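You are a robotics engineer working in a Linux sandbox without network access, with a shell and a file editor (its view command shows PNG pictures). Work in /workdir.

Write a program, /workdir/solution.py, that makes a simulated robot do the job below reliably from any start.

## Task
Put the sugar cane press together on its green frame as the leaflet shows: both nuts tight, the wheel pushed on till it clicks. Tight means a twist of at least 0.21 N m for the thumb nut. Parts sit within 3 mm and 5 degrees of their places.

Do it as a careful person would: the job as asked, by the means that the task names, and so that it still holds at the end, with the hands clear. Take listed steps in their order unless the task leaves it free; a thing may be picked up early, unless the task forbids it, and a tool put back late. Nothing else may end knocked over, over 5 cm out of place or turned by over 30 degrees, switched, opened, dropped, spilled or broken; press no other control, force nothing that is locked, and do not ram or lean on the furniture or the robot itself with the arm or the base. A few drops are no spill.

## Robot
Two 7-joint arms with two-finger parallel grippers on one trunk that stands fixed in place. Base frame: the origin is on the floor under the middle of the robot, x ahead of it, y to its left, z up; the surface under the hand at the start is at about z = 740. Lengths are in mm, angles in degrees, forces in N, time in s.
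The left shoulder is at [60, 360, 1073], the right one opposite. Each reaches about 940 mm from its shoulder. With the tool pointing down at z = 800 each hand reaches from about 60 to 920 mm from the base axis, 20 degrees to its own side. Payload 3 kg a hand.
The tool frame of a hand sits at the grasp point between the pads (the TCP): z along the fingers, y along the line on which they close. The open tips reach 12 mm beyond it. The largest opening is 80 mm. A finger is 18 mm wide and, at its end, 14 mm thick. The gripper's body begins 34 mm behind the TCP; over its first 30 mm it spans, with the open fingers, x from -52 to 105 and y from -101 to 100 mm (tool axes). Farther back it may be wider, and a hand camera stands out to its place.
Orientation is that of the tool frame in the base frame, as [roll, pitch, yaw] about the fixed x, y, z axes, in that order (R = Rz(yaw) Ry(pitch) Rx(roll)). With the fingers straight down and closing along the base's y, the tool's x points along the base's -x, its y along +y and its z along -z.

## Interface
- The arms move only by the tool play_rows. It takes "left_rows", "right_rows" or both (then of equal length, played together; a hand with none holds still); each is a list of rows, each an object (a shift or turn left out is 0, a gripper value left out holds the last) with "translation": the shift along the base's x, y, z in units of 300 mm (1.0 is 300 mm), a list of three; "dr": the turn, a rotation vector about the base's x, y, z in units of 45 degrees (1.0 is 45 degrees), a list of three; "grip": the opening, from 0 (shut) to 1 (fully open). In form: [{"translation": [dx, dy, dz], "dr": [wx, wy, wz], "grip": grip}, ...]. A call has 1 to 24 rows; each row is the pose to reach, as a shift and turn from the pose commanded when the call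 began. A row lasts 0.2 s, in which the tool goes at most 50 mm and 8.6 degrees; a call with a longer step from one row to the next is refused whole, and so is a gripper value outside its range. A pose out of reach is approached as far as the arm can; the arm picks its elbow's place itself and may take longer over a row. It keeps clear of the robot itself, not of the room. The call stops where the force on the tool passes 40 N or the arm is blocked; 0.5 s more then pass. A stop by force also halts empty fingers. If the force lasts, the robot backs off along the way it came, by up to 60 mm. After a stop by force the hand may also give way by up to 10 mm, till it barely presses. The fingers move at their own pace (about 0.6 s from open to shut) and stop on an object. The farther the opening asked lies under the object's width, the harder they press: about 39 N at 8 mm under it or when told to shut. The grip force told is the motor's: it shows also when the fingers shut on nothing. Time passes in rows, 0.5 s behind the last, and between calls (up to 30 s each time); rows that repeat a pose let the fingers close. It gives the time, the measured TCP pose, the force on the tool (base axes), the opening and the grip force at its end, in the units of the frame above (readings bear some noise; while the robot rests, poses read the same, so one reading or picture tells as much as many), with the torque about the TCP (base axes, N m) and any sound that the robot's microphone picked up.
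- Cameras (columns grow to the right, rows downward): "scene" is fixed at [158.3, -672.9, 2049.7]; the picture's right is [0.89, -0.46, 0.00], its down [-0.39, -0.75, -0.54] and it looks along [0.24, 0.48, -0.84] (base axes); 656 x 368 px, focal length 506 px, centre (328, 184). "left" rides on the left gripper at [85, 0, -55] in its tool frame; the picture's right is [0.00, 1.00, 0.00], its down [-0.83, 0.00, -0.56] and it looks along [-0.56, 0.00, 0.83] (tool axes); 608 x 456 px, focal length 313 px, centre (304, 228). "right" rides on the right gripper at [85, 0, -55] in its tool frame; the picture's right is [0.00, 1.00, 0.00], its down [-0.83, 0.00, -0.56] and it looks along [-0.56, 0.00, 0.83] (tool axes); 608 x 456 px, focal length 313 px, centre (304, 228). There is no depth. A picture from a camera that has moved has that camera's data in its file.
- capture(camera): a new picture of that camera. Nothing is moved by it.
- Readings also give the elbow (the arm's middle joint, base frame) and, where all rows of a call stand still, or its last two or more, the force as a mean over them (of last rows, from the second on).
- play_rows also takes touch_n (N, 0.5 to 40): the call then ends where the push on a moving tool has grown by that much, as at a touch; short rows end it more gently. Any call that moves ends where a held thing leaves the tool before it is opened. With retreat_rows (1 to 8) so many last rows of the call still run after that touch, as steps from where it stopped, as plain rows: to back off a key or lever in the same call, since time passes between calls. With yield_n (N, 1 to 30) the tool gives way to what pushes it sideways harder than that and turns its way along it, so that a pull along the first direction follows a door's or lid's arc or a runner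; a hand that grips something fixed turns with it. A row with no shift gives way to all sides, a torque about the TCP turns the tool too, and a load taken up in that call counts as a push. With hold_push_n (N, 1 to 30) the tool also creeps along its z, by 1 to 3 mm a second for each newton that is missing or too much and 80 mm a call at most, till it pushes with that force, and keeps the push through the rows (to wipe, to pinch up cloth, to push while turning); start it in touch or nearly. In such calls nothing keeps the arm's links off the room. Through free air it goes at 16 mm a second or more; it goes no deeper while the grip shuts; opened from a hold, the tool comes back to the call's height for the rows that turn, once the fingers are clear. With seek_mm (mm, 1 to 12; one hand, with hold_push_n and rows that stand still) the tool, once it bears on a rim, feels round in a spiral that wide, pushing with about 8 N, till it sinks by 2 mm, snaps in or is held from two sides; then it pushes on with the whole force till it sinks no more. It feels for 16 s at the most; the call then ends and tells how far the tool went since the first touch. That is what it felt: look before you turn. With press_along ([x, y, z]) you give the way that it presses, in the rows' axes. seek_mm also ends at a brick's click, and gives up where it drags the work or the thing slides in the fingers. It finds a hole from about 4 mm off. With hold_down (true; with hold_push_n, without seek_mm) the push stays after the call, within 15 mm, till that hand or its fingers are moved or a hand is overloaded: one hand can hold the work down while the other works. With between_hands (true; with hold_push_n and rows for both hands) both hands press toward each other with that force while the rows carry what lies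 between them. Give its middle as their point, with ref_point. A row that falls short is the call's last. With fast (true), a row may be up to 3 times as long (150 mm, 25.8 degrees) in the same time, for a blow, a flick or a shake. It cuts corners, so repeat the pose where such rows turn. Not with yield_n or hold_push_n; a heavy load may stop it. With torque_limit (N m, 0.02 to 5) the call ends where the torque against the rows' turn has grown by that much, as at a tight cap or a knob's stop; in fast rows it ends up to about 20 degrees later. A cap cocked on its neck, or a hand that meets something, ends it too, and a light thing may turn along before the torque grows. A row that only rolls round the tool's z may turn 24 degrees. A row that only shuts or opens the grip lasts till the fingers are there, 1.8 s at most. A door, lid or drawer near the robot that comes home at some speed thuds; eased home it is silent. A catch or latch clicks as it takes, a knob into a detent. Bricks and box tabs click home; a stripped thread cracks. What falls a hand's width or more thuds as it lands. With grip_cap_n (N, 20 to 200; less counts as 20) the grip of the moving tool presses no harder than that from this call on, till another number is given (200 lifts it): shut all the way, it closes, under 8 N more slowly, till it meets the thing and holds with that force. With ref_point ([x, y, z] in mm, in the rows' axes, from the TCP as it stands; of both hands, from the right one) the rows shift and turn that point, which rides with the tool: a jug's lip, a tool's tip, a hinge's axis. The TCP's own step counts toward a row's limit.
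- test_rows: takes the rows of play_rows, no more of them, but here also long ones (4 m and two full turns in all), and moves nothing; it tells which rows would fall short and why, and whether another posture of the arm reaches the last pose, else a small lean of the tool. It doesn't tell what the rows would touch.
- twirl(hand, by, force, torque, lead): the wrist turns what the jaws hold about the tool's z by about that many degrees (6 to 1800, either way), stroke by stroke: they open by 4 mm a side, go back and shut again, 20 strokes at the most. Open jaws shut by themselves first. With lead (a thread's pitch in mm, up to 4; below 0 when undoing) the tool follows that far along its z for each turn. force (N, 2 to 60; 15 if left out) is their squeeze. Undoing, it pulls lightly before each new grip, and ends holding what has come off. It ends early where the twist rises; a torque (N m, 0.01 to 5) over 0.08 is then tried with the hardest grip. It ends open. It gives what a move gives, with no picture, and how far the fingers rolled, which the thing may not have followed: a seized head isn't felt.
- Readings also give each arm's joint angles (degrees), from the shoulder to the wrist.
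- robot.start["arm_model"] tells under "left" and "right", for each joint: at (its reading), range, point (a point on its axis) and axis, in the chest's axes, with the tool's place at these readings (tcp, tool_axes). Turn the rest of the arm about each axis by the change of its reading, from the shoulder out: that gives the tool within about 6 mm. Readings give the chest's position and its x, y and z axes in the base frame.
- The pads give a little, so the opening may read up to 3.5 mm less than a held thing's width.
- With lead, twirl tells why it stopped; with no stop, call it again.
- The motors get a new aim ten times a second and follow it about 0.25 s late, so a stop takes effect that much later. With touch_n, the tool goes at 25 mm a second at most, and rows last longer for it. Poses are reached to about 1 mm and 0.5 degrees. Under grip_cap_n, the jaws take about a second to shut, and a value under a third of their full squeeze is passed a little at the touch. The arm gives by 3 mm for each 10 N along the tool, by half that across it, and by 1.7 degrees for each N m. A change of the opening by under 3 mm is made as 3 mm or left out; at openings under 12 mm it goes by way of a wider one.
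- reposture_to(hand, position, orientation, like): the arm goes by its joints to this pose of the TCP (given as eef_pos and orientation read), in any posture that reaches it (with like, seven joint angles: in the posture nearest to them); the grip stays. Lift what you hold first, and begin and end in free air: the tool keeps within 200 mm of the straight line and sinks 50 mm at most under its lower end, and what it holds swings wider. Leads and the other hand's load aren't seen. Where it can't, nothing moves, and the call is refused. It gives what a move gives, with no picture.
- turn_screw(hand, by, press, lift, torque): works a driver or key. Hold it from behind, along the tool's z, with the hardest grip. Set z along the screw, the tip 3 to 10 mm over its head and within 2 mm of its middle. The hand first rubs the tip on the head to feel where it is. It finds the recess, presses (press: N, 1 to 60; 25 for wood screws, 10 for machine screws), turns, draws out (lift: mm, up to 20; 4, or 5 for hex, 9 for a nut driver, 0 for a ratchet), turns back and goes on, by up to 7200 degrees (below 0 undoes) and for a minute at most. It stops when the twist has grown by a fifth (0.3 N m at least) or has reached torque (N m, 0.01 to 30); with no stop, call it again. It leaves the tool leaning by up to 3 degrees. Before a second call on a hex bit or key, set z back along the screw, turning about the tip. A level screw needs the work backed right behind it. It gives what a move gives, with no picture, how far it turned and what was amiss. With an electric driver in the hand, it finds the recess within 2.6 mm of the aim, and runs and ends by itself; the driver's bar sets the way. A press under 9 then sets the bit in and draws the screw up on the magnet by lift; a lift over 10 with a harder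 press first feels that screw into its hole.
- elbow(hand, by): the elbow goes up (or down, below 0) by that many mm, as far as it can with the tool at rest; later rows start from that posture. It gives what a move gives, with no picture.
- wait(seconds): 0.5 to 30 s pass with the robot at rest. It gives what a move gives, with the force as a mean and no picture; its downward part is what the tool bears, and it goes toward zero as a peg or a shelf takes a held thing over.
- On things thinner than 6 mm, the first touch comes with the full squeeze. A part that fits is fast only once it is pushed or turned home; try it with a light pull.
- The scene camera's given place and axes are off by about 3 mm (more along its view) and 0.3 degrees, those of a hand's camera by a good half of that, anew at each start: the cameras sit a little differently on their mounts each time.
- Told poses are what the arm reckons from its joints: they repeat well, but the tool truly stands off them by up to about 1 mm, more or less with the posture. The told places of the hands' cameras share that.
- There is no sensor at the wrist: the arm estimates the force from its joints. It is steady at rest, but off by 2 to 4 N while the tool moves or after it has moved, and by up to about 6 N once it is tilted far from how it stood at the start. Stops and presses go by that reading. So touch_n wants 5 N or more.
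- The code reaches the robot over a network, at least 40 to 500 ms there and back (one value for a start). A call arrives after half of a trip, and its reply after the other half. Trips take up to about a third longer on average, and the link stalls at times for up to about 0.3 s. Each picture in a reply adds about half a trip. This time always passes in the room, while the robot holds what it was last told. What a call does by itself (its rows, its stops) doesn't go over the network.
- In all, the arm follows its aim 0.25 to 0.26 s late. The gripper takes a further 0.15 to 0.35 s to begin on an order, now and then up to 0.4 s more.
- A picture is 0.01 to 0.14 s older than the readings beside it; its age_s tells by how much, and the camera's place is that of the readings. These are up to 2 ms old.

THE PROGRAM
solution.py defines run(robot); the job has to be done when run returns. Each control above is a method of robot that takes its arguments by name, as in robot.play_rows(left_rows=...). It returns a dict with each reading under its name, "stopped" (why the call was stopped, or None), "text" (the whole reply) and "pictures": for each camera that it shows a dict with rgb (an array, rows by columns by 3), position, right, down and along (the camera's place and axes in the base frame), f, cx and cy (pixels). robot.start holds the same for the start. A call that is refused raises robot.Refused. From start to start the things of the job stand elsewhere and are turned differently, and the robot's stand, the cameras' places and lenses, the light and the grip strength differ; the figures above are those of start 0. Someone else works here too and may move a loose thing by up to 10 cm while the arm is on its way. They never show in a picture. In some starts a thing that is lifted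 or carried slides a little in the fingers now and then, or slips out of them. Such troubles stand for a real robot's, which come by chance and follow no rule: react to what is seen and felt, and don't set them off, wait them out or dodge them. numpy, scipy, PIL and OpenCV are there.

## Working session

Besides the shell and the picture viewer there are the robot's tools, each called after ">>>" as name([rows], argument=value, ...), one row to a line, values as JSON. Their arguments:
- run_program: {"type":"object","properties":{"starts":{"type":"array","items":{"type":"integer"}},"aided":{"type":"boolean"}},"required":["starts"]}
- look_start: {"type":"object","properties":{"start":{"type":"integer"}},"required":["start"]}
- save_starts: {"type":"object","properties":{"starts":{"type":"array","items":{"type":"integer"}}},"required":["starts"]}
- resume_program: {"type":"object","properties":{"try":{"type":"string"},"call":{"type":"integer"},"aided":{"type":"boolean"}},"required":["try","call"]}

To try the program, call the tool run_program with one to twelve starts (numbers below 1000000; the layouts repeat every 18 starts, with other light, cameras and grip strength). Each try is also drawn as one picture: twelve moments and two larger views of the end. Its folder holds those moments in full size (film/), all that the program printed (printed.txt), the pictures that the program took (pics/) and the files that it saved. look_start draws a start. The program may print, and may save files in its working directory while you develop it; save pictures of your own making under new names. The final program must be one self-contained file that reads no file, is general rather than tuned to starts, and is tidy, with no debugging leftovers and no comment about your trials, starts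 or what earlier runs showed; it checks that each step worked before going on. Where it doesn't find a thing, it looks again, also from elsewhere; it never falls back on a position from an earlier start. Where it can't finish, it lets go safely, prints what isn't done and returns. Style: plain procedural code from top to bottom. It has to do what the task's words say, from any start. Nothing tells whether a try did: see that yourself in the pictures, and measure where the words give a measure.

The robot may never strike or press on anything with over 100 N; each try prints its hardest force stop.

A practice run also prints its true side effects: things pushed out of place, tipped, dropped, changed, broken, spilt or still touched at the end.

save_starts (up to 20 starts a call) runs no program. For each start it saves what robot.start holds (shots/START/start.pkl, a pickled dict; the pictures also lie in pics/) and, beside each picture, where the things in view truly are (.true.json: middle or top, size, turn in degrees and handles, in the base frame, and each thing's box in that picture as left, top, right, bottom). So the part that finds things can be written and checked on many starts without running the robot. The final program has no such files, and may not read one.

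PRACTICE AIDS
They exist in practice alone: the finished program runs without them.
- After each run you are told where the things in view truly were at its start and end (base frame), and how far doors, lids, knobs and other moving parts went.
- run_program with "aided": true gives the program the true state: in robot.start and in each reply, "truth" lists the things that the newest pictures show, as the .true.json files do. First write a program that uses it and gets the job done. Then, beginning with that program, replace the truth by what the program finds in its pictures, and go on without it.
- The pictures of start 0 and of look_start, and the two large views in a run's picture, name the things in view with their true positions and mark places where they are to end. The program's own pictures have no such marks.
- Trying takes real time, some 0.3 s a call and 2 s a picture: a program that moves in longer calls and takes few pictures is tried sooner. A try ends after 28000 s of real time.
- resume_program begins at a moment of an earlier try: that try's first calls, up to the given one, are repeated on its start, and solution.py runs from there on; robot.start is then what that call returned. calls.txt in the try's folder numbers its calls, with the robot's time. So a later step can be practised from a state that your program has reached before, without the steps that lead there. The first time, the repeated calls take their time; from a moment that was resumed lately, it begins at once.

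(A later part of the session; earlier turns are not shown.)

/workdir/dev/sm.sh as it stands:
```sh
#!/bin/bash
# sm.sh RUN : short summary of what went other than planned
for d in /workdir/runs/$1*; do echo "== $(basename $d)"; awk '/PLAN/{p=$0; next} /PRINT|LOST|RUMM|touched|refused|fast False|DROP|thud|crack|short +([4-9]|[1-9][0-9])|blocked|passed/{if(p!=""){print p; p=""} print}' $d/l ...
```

```bash
cd /workdir; dev/sm.sh 024 150 | head -150
```

```text
== 024_start56
[265 503s] PLAN guard r#73 c2.3 t5 HAND l#32 c4.3 t90
[327 609s] short 46.83 [ 0.1 -6.9 46.8]
[328 610s] short 44.03 [-0.1 -0.7 44. ]
[330 613s] the guard did not go in.
[373 681s] PLAN nut l#1 c2.9 t0 > l#1 c2.5 t0
[382 700s] LOST nut from pick [-0.3 -0.5 34.6] in frame [-136.4  114.2   34.8]
[382 700s] the nut is out of the fingers.
[394 716s] RUMMAGE nut [-153.3  113.8   13.2] up [-0.  1. -0.] 0.6 true[-0.9 -1.1  1.7] tilt90 13s
[394 716s] PLAN nut r#31 c7.7 t1 ASIDE r#31 c16.0 t0
[407 773s] LOST nut from pick [14.8 80.9 41. ] in frame [-137.7  193.4   56.4]
[407 773s] the nut is out of the fingers.
[417 787s] RUMMAGE nut NONE 14s
[427 814s] RUMMAGE nut [-233.1  287.4    0.9] up [0.1 0.4 0.9] 0.39 true[ 1.4 -0.9  6.4] tilt90 13s
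[427 814s] PLAN nut r#4 c8.0 t13 ASIDE r#4 c9.4 t15
[433 853s] the nut is not where it was.
[443 874s] RUMMAGE nut [-227.   289.4   14.4] up [-0.  1.  0.] 0.66 true[-0.2 -1.2 -0. ] tilt90 6s
[536 1344s] PLAN wheel r#4 c2.3 t0 > r#4 c2.3 t90
[563 1392s] short 15.6 [ -0.8 -15.6   1.3]
[570 1407s] PRINT All parts of the press are in their places.
== 024_start57
[446 1105s] PLAN wheel r#4 c2.1 t0 > r#4 c2.3 t90
[477 1167s] PRINT All parts of the press are in their places.
== 024_start63
[36 86s] PLAN pan r#7 c3.2 t0 > r#7 c2.6 t0
[62 158s] short 4.8 [1.2 0.2 4.8]
[427 1115s] PLAN wheel r#6 c2.4 t15 > r#6 c2.6 t83
[458 1182s] PRINT All parts of the press are in their places.
== 024_start70
[12 18s] PLAN guard r#2 c1.7 t7 ASIDE r#2 c13.4 t45
[41 93s] the guard is not where it was put.
[48 102s] RUMMAGE guard NONE 97s
[57 143s] RUMMAGE guard [ 239.7 -480.2   11.1] up [-1.   0.1  0.1] 0.44 true[-3.5  1.1 -8.1] tilt90 95s
[81 210s] PLAN pan l#2 c2.8 t1 > l#2 c2.3 t0
[86 244s] the pan is not where it was.
[271 555s] PLAN nylon bearing l#3 c1.8 t0 > l#3 c5.8 t0
[293 598s] short 12.48 [-0.1  0.3 12.5]
[321 647s] PLAN guard r#31 c5.6 t21 > r#31 c5.1 t75
[325 655s] the guard is not where it was.
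[332 662s] RUMMAGE guard NONE 88s
[342 705s] RUMMAGE guard [ 238.2 -487.1   15. ] up [-1.   0.1  0.1] 0.46 true[ -2.3   8.  -12. ] tilt90 85s
[342 705s] the guard is out of reach.
[349 745s] RUMMAGE guard [ 236.4 -479.6   22.4] up [1. 0. 0.] 0.67 true[-1.1 -0.3  2.5] tilt90 28s
[500 1310s] PLAN wheel r#4 c2.1 t0 > r#4 c2.3 t90
[531 1371s] PRINT All parts of the press are in their places.
== 024_start71
[139 304s] PLAN plain roller l#2 c2.6 t15 > l#2 c2.3 t0
[141 309s]  ! reposture_to left {} stopped (left hand): the force on the tool passed its limit at 47 N (the readings are from after the stop) F [-0.3,
[141 309s] the arm was stopped: stopped (left hand): the force on the tool passed its limit at 47 N (the readings are from after the stop); the comman
[141 309s] PLAN plain roller l#23 c2.8 t21 > l#23 c3.2 t15
[143 313s]  ! reposture_to left {} stopped (left hand): the force on the tool passed its limit at 48 N (the readings are from after the stop) F [-1.2,
[143 313s] the arm was stopped: stopped (left hand): the force on the tool passed its limit at 48 N (the readings are from after the stop); the comman
[143 313s] PLAN plain roller l#12 c2.8 t15 > l#12 c3.8 t0
[145 317s]  ! reposture_to left {} stopped (left hand): the force on the tool passed its limit at 48 N (the readings are from after the stop) F [0.3, 
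[145 317s] the arm was stopped: stopped (left hand): the force on the tool passed its limit at 48 N (the readings are from after the stop); the comman
[145 317s] PLAN plain roller l#22 c2.9 t15 > l#22 c4.7 t45
[147 321s]  ! reposture_to left {} stopped (left hand): the force on the tool passed its limit at 54 N (the readings are from after the stop) F [1.3, 
[147 321s] the arm was stopped: stopped (left hand): the force on the tool passed its limit at 54 N (the readings are from after the stop); the comman
[147 321s] PLAN plain roller l#17 c2.9 t15 > l#17 c4.5 t45
[149 325s]  ! reposture_to left {} stopped (left hand): the force on the tool passed its limit at 60 N (the readings are from after the stop) F [-3.8,
[149 325s] the arm was stopped: stopped (left hand): the force on the tool passed its limit at 60 N (the readings are from after the stop); the comman
[149 325s] PLAN plain roller r#23 c5.9 t33 > r#23 c4.6 t47
[150 328s]  ! reposture_to left {} stopped (left hand): the force on the tool passed its limit at 54 N (the readings are from after the stop) F [-3.0,
[150 328s] the arm was stopped: stopped (left hand): the force on the tool passed its limit at 54 N (the readings are from after the stop); the comman
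[150 328s] PLAN plain roller l#16 c4.2 t33 > l#16 c7.3 t47
[152 332s]  ! reposture_to left {} stopped (left hand): the force on the tool passed its limit at 59 N (the readings are from after the stop) F [-4.3,
[152 332s] the arm was stopped: stopped (left hand): the force on the tool passed its limit at 59 N (the readings are from after the stop); the comman
[152 332s] PLAN plain roller l#2 c6.6 t15 > l#2 c6.3 t0
[154 336s]  ! reposture_to left {} stopped (left hand): the force on the tool passed its limit at 53 N (the readings are from after the stop) F [-4.9,
[154 336s] the arm was stopped: stopped (left hand): the force on the tool passed its limit at 53 N (the readings are from after the stop); the comman
[154 336s] PLAN plain roller r#16 c4.5 t21 > r#16 c8.0 t47
[155 340s]  ! reposture_to left {} stopped (left hand): the force on the tool passed its limit at 46 N (the readings are from after the stop) F [-3.0,
[155 340s] the arm was stopped: stopped (left hand): the force on the tool passed its limit at 46 N (the readings are from after the stop); the comman
[155 340s] PLAN plain roller l#23 c6.8 t21 > l#23 c7.2 t15
[157 344s]  ! reposture_to left {} stopped (left hand): the force on the tool passed its limit at 50 N (the readings are from after the stop) F [-4.2,
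[157 344s] the arm was stopped: stopped (left hand): the force on the tool passed its limit at 50 N (the readings are from after the stop); the comman
[157 344s] PLAN plain roller l#12 c6.8 t15 > l#12 c7.8 t0
[159 350s]  ! reposture_to left {} stopped (left hand): the force on the tool passed its limit at 40 N (the readings are from after the stop) F [0.2, 
[159 350s] the arm was stopped: stopped (left hand): the force on the tool passed its limit at 40 N (the readings are from after the stop); the comman
[211 444s] PLAN bronze bearing l#18 c3.1 t15 > l#18 c4.4 t15
[235 484s] short 39.12 [ 0.3 -0.7 39.1]
[268 540s] PLAN nylon bearing l#4 c2.0 t15 > l#4 c4.7 t15
[284 576s]  ! reposture_to left {} stopped (left hand): the held thing left the tool F [0.1, -0.3, -1.1] w 0.0  
[284 576s] LOST nylon bearing from pick [ 60.9 154.2 211.9] in frame [-105.2  101.2  212.8]
[284 576s] the nylon bearing is out of the fingers.
[293 587s] RUMMAGE nylon bearing [-14.6 371.1   9.4] up [-0.  1. -0.] 0.58 true[-0.4 -0.8  2.4] tilt90 56s
[293 587s] the nylon bearing is out of reach.
[301 629s] RUMMAGE nylon bearing [-15.  370.3  11.4] up [-0.  1. -0.] 0.6 true[-0.1  0.1  0.7] tilt90 41s
[301 629s] PLAN nylon bearing l#68 c5.6 t1 ASIDE l#68 c18.2 t0
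[323 693s] the nylon bearing could not be fitted from where it lay.
[323 693s] PLAN nylon bearing l#73 c5.3 t1 ASIDE l#73 c17.0 t0
[340 753s] the nylon bearing could not be fitted from where it lay.
[340 753s] PLAN nylon bearing l#72 c10.8 t15 HAND r#3 c5.3 t0
[348 790s] LOST nylon bearing from pick [-0.  -0.6 34.1] in frame [200.4 389.2  45.5]
[348 790s] the nylon bearing is out of the fingers.
[358 804s] RUMMAGE nylon bearing [198.3 390.1  10.7] up [ 0.  1. -0.] 0.56 true[-1.5  0.8  0.9] tilt90 40s
[358 804s] PLAN nylon bearing l#73 c5.1 t1 ASIDE l#73 c17.0 t0
[377 862s] the nylon bearing could not be fitted from where it lay.
[377 862s] PLAN nylon bearing l#73 c4.9 t1 ASIDE l#73 c16.5 t0
[394 913s] the nylon bearing could not be fitted from where it lay.
[394 913s] PLAN nylon bearing l#73 c4.8 t2 ASIDE l#73 c16.6 t0
[402 953s] LOST nylon bearing from pick [ 0.9 -0.6 34.8] in frame [220.2 294.8  45.7]
[402 953s] the nylon bearing is out of the fingers.
[411 966s] RUMMAGE nylon bearing [205.9 309.5  10.8] up [-0.  1. -0.] 0.57 true[-0.7  0.7  1. ] tilt90 36s
[411 966s] PLAN nylon bearing l#73 c7.0 t2 ASIDE l#73 c16.7 t0
[429 1024s] the nylon bearing could not be fitted from where it lay.
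[429 1024s] PLAN nylon bearing l#73 c4.6 t2 ASIDE l#73 c16.7 t0
[444 1077s] the nylon bearing could not be fitted from where it lay.
[444 1077s] PLAN nylon bearing l#73 c4.5 t2 ASIDE l#73 c16.7 t0
[459 1130s] the nylon bearing could not be fitted from where it lay.
[459 1130s] PLAN nylon bearing l#73 c4.4 t0 ASIDE l#73 c16.7 t0
[473 1179s] the nylon bearing could not be fitted from where it lay.
[473 1179s] PLAN nylon bearing l#73 c4.4 t2 ASIDE l#73 c16.7 t0
[488 1232s] the nylon bearing could not be fitted from where it lay.
[488 1232s] PLAN nylon bearing l#73 c5.5 t2 ASIDE l#73 c16.7 t0
[503 1284s] the nylon bearing could not be fitted from where it lay.
[504 1287s] PRINT Not done: nylon bearing, nylon bearing, guard, top plate, nut, nut, wheel.
== 024_start72
[12 19s] PLAN guard l#95 c4.4 t16 ASIDE l#95 c14.3 t30
[31 90s] the guard is not where it was put.
[40 105s] RUMMAGE guard [ 95.9 473.6  22.5] up [ 1. -0. -0.] 0.68 true[-0.8  1.5  2.8] tilt90 36s
[157 352s] PLAN bronze bearing l#52 c2.4 t0 > l#52 c2.9 t0
[183 402s] short 69.37 [-0.5 -1.4 69.4]
[214 460s] PLAN nylon bearing l#10 c2.1 t0 > l#10 c5.2 t0
[239 509s] short 12.42 [-1.1 -0.9 12.4]
[354 720s] PLAN nut l#1 c3.1 t0 > l#1 c2.5 t0
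[379 766s] short 6.88 [-1.2 -0.3  6.9]
[428 1145s] PLAN wheel r#4 c2.0 t0 > r#4 c2.3 t90
[459 1212s] PRINT All parts of the press are in their places.
```

```bash
cd /workdir && wc -l src/*.py && ls runs | tail -20
```

```text
   142 src/10_geometry.py
    87 src/20_models.py
    49 src/25_kinds.py
   106 src/30_fit.py
   258 src/35_search.py
    49 src/40_arm.py
    90 src/42_hand.py
    85 src/45_grips.py
   185 src/50_room.py
   239 src/55_plan.py
   110 src/60_moves.py
   140 src/65_look.py
   240 src/70_handle.py
   121 src/90_run.py
  1901 total
021_start41
021_start49
021_start50
021_start51
022_start41
022_start49
022_start50
022_start51
023_start51
023_start56
023_start57
023_start63
023_start70
023_start71
024_start56
024_start57
024_start63
024_start70
024_start71
024_start72
```

```bash
cd /workdir && cat src/90_run.py src/60_moves.py
```

```text
# ---------------------------------------------------------------- the job

ATTEMPTS = 14


def set_up(robot):
    start = robot.start
    cell = dict(robot=robot, arms={}, things=[], fallen=set(), clicks=0, doubts=[], keep_free=[],
                table=dict(z=740.0, low=(200, -520), high=(900, 520)))
    for hand, (x, y) in zip(HANDS, ((380, 470), (380, -380))):
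        arm = cell["arms"][hand] = read_arm(start, hand)
        arm.update(posture=np.array(start[hand + "_joint angles"]), opening=start[hand + "_gripper_width"], now=told_pose(start, hand),
                   load=None, failures=[], mount_error=find_mount_error([start["pictures"][hand]]))
        arm["home"] = solve_arm(arm, (shift(x, y, 1300) @ DOWN)[None], arm["posture"][None])[0][0]
    return cell


def carry_out(cell, plan, seat=None):
    """Picks a part up and seats it or puts it aside. Grips that fail with the part still at hand are shunned after that."""
    LOGPLAN(cell, plan)  #dbg
    try:
        pick_up(cell, plan["pick"])
        if "meeting" in plan:
            hand_over(cell, plan)
        if "aside" in plan:
            put_aside(cell, plan["put"])
        else:
            fit_in(cell, plan["put"], seat)
    except Setback:
        for station in [] if cell["lost"]["kind"] else [plan["pick"], plan["put"]]:
            station["arm"]["failures"].append((station["thing"]["kind"], station["grip"]["number"]))
        raise


def clear_the_way(cell, name):
    """Moves parts of later steps that lie badly to a free place, while they can be got at."""
    for thing in loose_things(cell, set(PARTS) - {name}):
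        if "lies_badly" not in thing:
            thing["lies_badly"] = lies_badly(cell, thing)
        plan = thing["lies_badly"] and park_plan(cell, thing)
        if plan:
            carry_out(cell, plan)


def put_down(cell, arm):
    """Puts the held part on a free place; if there is none within reach, straight down."""
    put = held_plan(cell, arm)
    if put:
        return put_aside(cell, put)
    thing = arm["load"]
    slide(cell, arm, shift(z=cell["table"]["z"] - arm["now"][2, 3]) @ arm["now"], 5, touch_n=5)
    let_go(cell, arm, arm["opening"] + 14, 50)
    cell["fallen"].add(thing["kind"])
    lose(cell, thing, "had to be set down where it was")


def try_step(cell, name, seat, attempt):
    """One try at getting a part into its seat, from whatever state the last try has left."""
    for arm in cell["arms"].values():
        if arm["load"]:
            make_way_for(cell, arm)
            put = arm["load"]["kind"] == name and arm["in_sight"] and attempt % 3 and held_plan(cell, arm, seat)
            if put:
                return fit_in(cell, put, seat)
            put_down(cell, arm)
    if cell["lost"]["kind"] or not loose_things(cell, [name]):
        look_for(cell, cell["lost"]["kind"] or name, attempt)
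    for thing in loose_things(cell, {name} - {"nut", "wheel"}):
        if any(close(thing["pose"], cell["frame"]["pose"] @ seat @ same) for same in KINDS[name]["alike"]):
            return thing.update(seated=True)
    clear_the_way(cell, name)
    things = loose_things(cell, [name])
    if not things:
        raise Setback(f"the {name} is not to be seen")
    things = [thing for thing in things if thing["fallen"]] or things
    plan = seat_plan(cell, things, seat)
    righting = things[0]["fallen"] and (not plan or "meeting" in plan) and name != "guard" and park_plan(cell, things[0], 1)
    if plan and not righting:
        return carry_out(cell, plan, seat)
    plan = righting or freeing_plan(cell, things[0], seat)
    if not plan:
        lose(cell, things[0], "is out of reach")
    carry_out(cell, plan)
    raise Setback(f"the {name} could not be fitted from where it lay")


def do_step(cell, name, seat):
    for attempt in range(ATTEMPTS):
        try:
            try_step(cell, name, seat, attempt)
            return True
        except Setback as setback:
            print(f"Setback: {setback}.")
    return False


def rest_arms(cell):
    """Puts down what the hands still hold, and takes them clear."""
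    for arm in arms_in_turn(cell) * 2:
        try:
            if arm["load"]:
                put_down(cell, arm)
            travel(cell, arm, arm["home"])
        except Setback as setback:
            print(f"Setback: {setback}.")


def run(robot):
    cell, steps = set_up(robot), list(STEPS)
    try:
        survey(cell)
        while steps and do_step(cell, *steps[0]):
            steps.pop(0)
    except Setback as setback:
        print(f"Setback: {setback}.")
    rest_arms(cell)
    for doubt in cell["doubts"]:
        print(f"Not sure: {doubt}.")
    print("Not done: " + ", ".join(name for name, _ in steps) + "." if steps else "All parts of the press are in their places.")


# ---------------------------------------------------------------- moving the robot

class Setback(Exception):
    """A step went wrong: the robot has to look again and make a new plan."""


def told_pose(reply, hand):
    pose = shift(*reply[hand + "_eef_pos"])
    pose[:3, :3] = Rotation.from_euler("xyz", reply[hand + "_orientation"], degrees=True).as_matrix()
    return pose


def command(cell, arm, control, **arguments):
    """Calls one of the robot's controls and notes the arm's readings. Losing a load is a setback."""
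    try:
        reply = getattr(cell["robot"], control)(**arguments)
    except cell["robot"].Refused as refusal:
        raise Setback(f"the robot refused a move: {refusal}")
    LOGCALL(cell, arm, control, arguments, reply)  #dbg
    hand = arm["hand"]
    cell["clicks"] += any(sound in reply["text"] for sound in ("snap", "click"))
    arm.update(posture=np.array(reply[hand + "_joint angles"]), opening=reply[hand + "_gripper_width"], now=told_pose(reply, hand))
    if arm["load"]:
        arm["load"]["pose"] = arm["now"] @ arm["hold"]
    for holder in cell["arms"].values():
        if holder["load"] and reply[holder["hand"] + "_gripper_width"] < 1:
            lose_load(cell, holder)
    if arm["load"] and "left the" in (reply["stopped"] or ""):
        lose_load(cell, arm)
    return reply


def lose_load(cell, arm):
    thing, arm["load"] = arm["load"], None
    LOGLOST(cell, arm, thing)  #dbg
    cell["fallen"].add(thing["kind"])
    lose(cell, thing, "is out of the fingers")


def lose(cell, thing, how):
    """Notes that a part has to be looked for, which is a setback."""
    forget(cell, thing)
    cell["lost"] = thing
    raise Setback(f"the {thing['kind']} {how}")


def forget(cell, thing):
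    cell["things"] = [other for other in cell["things"] if other is not thing]


def slide(cell, arm, goal, step=20.0, **options):
    """Moves the tool straight to the goal, by about so many mm a row, easing in and out. Gives why it stopped short, if it did."""
    way, spin = goal[:3, 3] - arm["now"][:3, 3], turn_vector(goal @ inverse(arm["now"]))
    count = min(24, int(max(np.linalg.norm(way) / step, np.linalg.norm(spin) / 4)) + 1)
    rows = [dict(translation=list(way * part / 300), dr=list(spin * part / 45))
            for part in np.sin(np.linspace(0, np.pi / 2, count + 1)[1:]) ** 2]
    stopped = command(cell, arm, "play_rows", **{arm["hand"] + "_rows": rows}, **options)["stopped"]
    if not stopped and "yield_n" not in options:
        arm["now"] = goal
    return stopped


def creep(cell, arm, goal, step=5.0, touch=7.0):
    """Slides to the goal through what should be free air. At a touch it goes back, which is a setback."""
    begin = arm["now"]
    if slide(cell, arm, goal, step, touch_n=touch) and apart(arm["now"], goal)[0] > 1.5:
        LOG("touched", apply(inverse(goal), arm["now"][:3, 3]))  #dbg
        slide(cell, arm, begin)
        raise Setback("the hand touched something on its way")


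def set_jaws(cell, arm, opening):
    command(cell, arm, "play_rows", **{arm["hand"] + "_rows": [dict(grip=float(np.clip(opening / 80, 0, 1)))]})


def swing(cell, arm, posture, halvings=2):
    """Takes the arm to the posture by its joints."""
    tool = arm_chain(arm, posture[None])[2][0]
    angles = Rotation.from_matrix(tool[:3, :3]).as_euler("xyz", degrees=True)
    load = arm["load"]
    try:
        reply = command(cell, arm, "reposture_to", hand=arm["hand"], position=list(tool[:3, 3]), orientation=list(angles), like=list(posture))
    except Setback:
        if not halvings or arm["load"] is not load:
            raise
        for part in ((arm["posture"] + posture) / 2, posture):
            swing(cell, arm, part, halvings - 1)
        return
    if reply["stopped"]:
        raise Setback(f"the arm was stopped: {reply['stopped']}")


def travel(cell, arm, goal):
    """Takes the arm to the posture by a way that is clear; if there is none from here, from higher up."""
    if np.abs(goal - arm["posture"]).max() > 2:
        postures = route(cell, arm, goal)
        if not postures and arm["now"][2, 3] < cell["table"]["z"] + 300:
            creep(cell, arm, shift(z=100) @ arm["now"])
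            postures = route(cell, arm, goal)
        if not postures:
            raise Setback("there is no clear way for the arm")
        for posture in postures:
            swing(cell, arm, posture)


def make_way_for(cell, arm):
    idle = other_arm(cell, arm)
    travel(cell, idle, idle["home"])
```

```bash
cd /workdir && cat src/70_handle.py
```

```text
# ---------------------------------------------------------------- picking parts up and fitting them

NUT_PITCH, NUT_TRAVEL = 1.25, 8.0
NUT_TORQUES = (0.4, 0.4, 0.4, 0.33, 0.27, 0.27)


def see_load(cell, arm, view):
    """Measures how the part sits in the fingers: nearly as it did, slid or turned between the pads, or all askew.
    Tells whether the picture shows it there."""
    thing, tool = arm["load"], view["tool"]
    model, held, others = KINDS[thing["kind"]]["model"], tool @ arm["hold"], neighbours(cell, thing)
    near = [np.eye(4), shift(x=2), shift(x=-2), shift(z=3), turn(y=4), turn(y=-4)]
    slid = [shift(x, 0, z) @ turn(y=a) for x, z, a in box((-5, 0, 5), (-4, 2, 8), range(-28, 29, 7))] + [turn(z=a) for a in range(-18, 19, 6)]
    askew = [shift(z=z) @ turn(*angles) for z in (0, 6) for angles in box((-12, 0, 12), range(-48, 49, 8), (-12, 0, 12))]
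    pose, share = held, fit(model, held, [view], np.zeros(6), (2,), others)[1]
    expected = 0.85 * len(visible_edges(model, held, view, others)[0])
    for guesses, freedom, gain, least in ((near, (0.7, 0.2, 0.7, 0.3, 1, 0.3), 0.08, 0), (slid, (2, 0.3, 2, 1, 6, 3), 0.12, 2.5),
                                          (askew, (5, 3, 5, 10, 15, 10), 0.2, 2.5)):
        if guesses is not askew or share < 0.35:
            other, other_share = fit_best(model, held, guesses, [view], np.array(freedom), (10, 7, 4, 3, 2), others, tool, expected)
            if other_share > share + gain and max(apart(other, pose)) > least:
                pose, share = other, other_share
    LOGFIT(cell, "hold", thing, pose, share, view, arm)  #dbg
    arm["in_sight"] = share > 0.27
    if arm["in_sight"]:
        arm["hold"], thing["pose"] = inverse(tool) @ pose, pose
    return arm["in_sight"]


def check_load(cell, arm):
    """Looks at the part in the fingers, and gives the view. If it can't be made out there, that is a setback."""
    view = look(cell, arm)
    if not see_load(cell, arm, view):
        raise Setback(f"the {arm['load']['kind']} does not sit in the fingers as it should")
    return view


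def see_frame(cell, views, spot, load=None):
    """How the frame appears shifted in these views, near this spot: that takes out the errors of the arm and its camera."""
    frame = cell["frame"]
    pose, share = fit(KINDS["frame"]["model"], frame["pose"], views, np.array([2, 2, 1.5, 0.25, 0.25, 0.3]), (8, 5, 3, 2, 1.5),
                      models_of(thing for thing in cell["things"] if thing is not frame and thing is not load), shift(*spot))
    LOGFRAME(cell, pose, share, views[-1], spot)  #dbg
    return pose @ inverse(frame["pose"]) if share > 0.15 else np.eye(4)


def close_on(cell, arm, thing, grip):
    set_jaws(cell, arm, 0)
    if not max(1, grip["width"] - 4.5) < arm["opening"] < grip["width"] + 4:
        set_jaws(cell, arm, grip["openings"][0][0])
        slide(cell, arm, arm["now"] @ shift(z=-50))
        raise Setback(f"the fingers missed the {thing['kind']}")
    arm.update(load=thing, grip=grip, hold=inverse(grip["pose"]), in_sight=True)


def let_go(cell, arm, opening, back):
    arm["load"] = None
    set_jaws(cell, arm, opening)
    slide(cell, arm, arm["now"] @ shift(z=-back))


def pick_up(cell, station):
    arm, thing = station["arm"], station["thing"]
    planned, views = thing["pose"], []
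    on_part = inverse(planned) @ station["tool"]
    make_way_for(cell, arm)
    set_jaws(cell, arm, station["opening"])
    travel(cell, arm, station["backed"])
    for back in (32, 0):
        views.append(look(cell, arm))
        if not (find_again(cell, thing, views[-1:]) and find_again(cell, thing, views)):
            lose(cell, thing, "is not where it was")
        if max(apart(planned, thing["pose"])) > 12:
            raise Setback(f"the {thing['kind']} has shifted")
        creep(cell, arm, thing["pose"] @ on_part @ shift(z=-back))
    close_on(cell, arm, thing, station["grip"])
    thing["came_from"], begin = thing["pose"], arm["now"]
    if slide(cell, arm, shift(*LIFT[0]) @ begin, 8):
        slide(cell, arm, begin, 10, touch_n=7)
        let_go(cell, arm, station["opening"], station["back"])
        raise Setback(f"the {thing['kind']} is caught on something")
    check_load(cell, arm)


def hand_over(cell, plan):
    giver, taker, meeting = plan["pick"]["arm"], plan["put"]["arm"], plan["meeting"]
    thing, grip = giver["load"], plan["put"]["grip"]
    set_jaws(cell, taker, grip["openings"][0][0])
    travel(cell, giver, meeting["give"])
    check_load(cell, giver)
    travel(cell, taker, meeting["backed"])
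    check_load(cell, giver)
    goal = thing["pose"] @ plan["pick"]["grip"]["pose"] @ meeting["between"]
    look(cell, taker)
    for back in (45, 0):
        creep(cell, taker, goal @ shift(z=-back))
    close_on(cell, taker, thing, grip)
    let_go(cell, giver, plan["pick"]["opening"], 70)
    check_load(cell, taker)
    make_way_for(cell, taker)


def put_aside(cell, station):
    """Lowers the held part to its place till it touches, lets go of it and looks how it lies."""
    arm, place = station["arm"], station["place"] @ station["same"]
    thing = arm["load"]
    travel(cell, arm, station["lifted"])
    see_load(cell, arm, look(cell, arm))
    home = place @ inverse(arm["hold"])
    if not slide(cell, arm, shift(z=10) @ home, 3, touch_n=7):
        slide(cell, arm, shift(z=-2) @ home, 1.2, touch_n=5)
    let_go(cell, arm, station["opening"], station["back"])
    thing.update(pose=place, fallen=thing["fallen"] and bool(place[2, :3] @ KINDS[thing["kind"]]["rests"][0][2, :3] < 0.9), lies_badly=False)
    if not find_again(cell, thing, [look(cell, arm)]):
        cell["fallen"].add(thing["kind"])
        lose(cell, thing, "is not where it was put")


def line_up(cell, arm, place, offset, views):
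    """Brings the held part to this offset from its place, by new views, which are added to those that it has been lined up by.
    Gives the tool pose that will have it in its place."""
    for _ in range(4):
        views.append(dict(check_load(cell, arm), held=models_of([arm["load"]])))
        home = see_frame(cell, [views[0], *views[1:][-2:]], place[:3, 3] + offset * (0, 0.5, 0.5), arm["load"]) @ place @ inverse(arm["hold"])
        off, askew = apart(shift(*offset) @ home, arm["now"])
        if off < 0.35 and askew < 0.6:
            break
        creep(cell, arm, shift(*offset) @ home)
        if off < 1 and askew < 1.2:
            break
    return home


def feel_in(cell, arm, home, out):
    """Slides the held part in, giving way sideways if it catches. Gives how far it stays short of its place."""
    for options in (dict(touch_n=7), dict(touch_n=14, yield_n=4)):
        slide(cell, arm, shift(*-0.7 * out) @ home, 3, **options)
        off = (arm["now"] - home)[:3, 3]
        LOG("short", off @ out, off)  #dbg
        if off @ out < 4:
            break
        home = shift(*off - (off @ out) * out) @ home
    return off @ out


def tilt_in(cell, arm, seat, same):
    """Starts the guard into its channel by one lower corner: tilted, over against that side's stop, and upright again."""
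    for y, z, tilt in ((5, 64, 6), (5, 53.3, 6), (-4, 53.3, 6), (-3, 42, 0)):
        pose = seat @ shift(-1, y, z - 50) @ turn(x=tilt) @ shift(z=50) @ same
        slide(cell, arm, pose @ inverse(arm["hold"]), 3, touch_n=10)


def lay_flat(cell, arm, seat):
    """Loosens the grip on the tilted strainer, and leads its tab to the middle with the nearer fingertip."""
    arm["load"] = None
    set_jaws(cell, arm, 18)
    x, _, z = min(apply(inverse(seat) @ arm["now"], box((0,), (-9, 9), (12,))), key=lambda tip: tip[0])
    slide(cell, arm, shift(*seat[:3, :3] @ (-3.9 - x, 0, 25 - z)) @ arm["now"], 2, touch_n=7)


def tighten(cell, arm, nut):
    """Lets the nut settle on its stud, where it has this pose, and turns it down. Tells whether it has got tight."""
    arm["load"], turned = None, 0.0
    set_jaws(cell, arm, arm["opening"] + 7)
    top = nut @ arm["grip"]["pose"] @ shift(z=-2.5)
    slide(cell, arm, top, 3, touch_n=7)
    for torque in NUT_TORQUES:
        reply = command(cell, arm, "twirl", hand=arm["hand"], by=1800, force=35, torque=torque, lead=NUT_PITCH)
        if "torque" in (reply["stopped"] or ""):
            return True
        turned += abs(reply["fingers rolled"])
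        due = top @ shift(z=min(NUT_PITCH * turned / 360, NUT_TRAVEL))
        slide(cell, arm, shift(*(due - arm["now"])[:3, 3]) @ arm["now"], 3, touch_n=7)
    return False


def click_on(cell, arm, out, clicks):
    """Pushes the wheel straight on, harder each time, till there is one more click. Tells whether there was."""
    for push in (18, 30, 30):
        if cell["clicks"] == clicks:
            command(cell, arm, "play_rows", **{arm["hand"] + "_rows": [{}] * 15}, hold_push_n=push, press_along=list(-out))
    for _ in range(3):
        if cell["clicks"] == clicks and slide(cell, arm, shift(*-4 * out) @ arm["now"], 0.3):
            break
    return cell["clicks"] > clicks


def fit_in(cell, station, seat):
    """Brings the held part into its seat, makes it fast if it has to be, lets go of it and checks that it sits there."""
    arm, place, seat = station["arm"], station["place"] @ station["same"], cell["frame"]["pose"] @ seat
    thing, name, out = arm["load"], arm["load"]["kind"], seat[:3, 2]
    stops, views = [seat[:3, :3] @ stop for stop in KINDS[name]["stops"]], []
    travel(cell, arm, station["lifted"])
    home = line_up(cell, arm, place, stops[0], views)
    for stop in stops[1:]:
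        creep(cell, arm, shift(*stop) @ home)
    home = line_up(cell, arm, place, stops[-1], views)
    seen_seat, clicks, fast = home @ arm["hold"] @ inverse(place) @ seat, cell["clicks"], True
    if name == "guard":
        tilt_in(cell, arm, seen_seat, station["same"])
    if feel_in(cell, arm, home, out) > (9 if name == "nut" else 4):
        for stop in stops[::-1]:
            slide(cell, arm, shift(*stop) @ home, 8)
        raise Setback(f"the {name} did not go in")
    if name == "strainer":
        lay_flat(cell, arm, seen_seat)
    if name == "nut":
        fast = tighten(cell, arm, home @ arm["hold"])
    if name == "wheel":
        fast = click_on(cell, arm, out, clicks)
    LOG("fast", fast)  #dbg
    EXTRA(cell, arm)  #dbg
    let_go(cell, arm, station["opening"], 50)
    thing["pose"] = place if name == "wheel" else seat @ station["same"]
    check_seat(cell, arm, thing, out)
    if not fast:
        cell["doubts"].append(f"the {name} is in its place but did not prove to be fast")


def check_seat(cell, arm, thing, out):
    """Looks whether the part has the pose that it should have by now; if it seems not to, from above as well."""
    model, wanted, views = KINDS[thing["kind"]]["model"], thing["pose"], [look(cell, arm)]
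    guesses = [shift(*height * out) for height in (0, 4, 9, 16)]
    for more in ((), (20, 0), (40, -40 * arm["side"])):
        views += look_down(cell, arm, *wanted[:2, 3], 380, *more) if more else []
        seen = [dict(view, pose=inverse(see_frame(cell, [view], wanted[:3, 3])) @ view["pose"]) for view in views]
        pose, share = fit_best(model, wanted, guesses, seen, np.ones(6), (6, 4, 3, 2, 1.5), neighbours(cell, thing))
        LOGFIT(cell, "seat", thing, pose, share, seen[-1])  #dbg
        if share > 0.3 and close(pose, wanted):
            thing["seated"] = True
            return
    cell["fallen"].add(thing["kind"])
    lose(cell, thing, "is not in its place")


def close(pose, wanted):
    off, askew = apart(pose, wanted)
    return off < 3 and askew < 5
```

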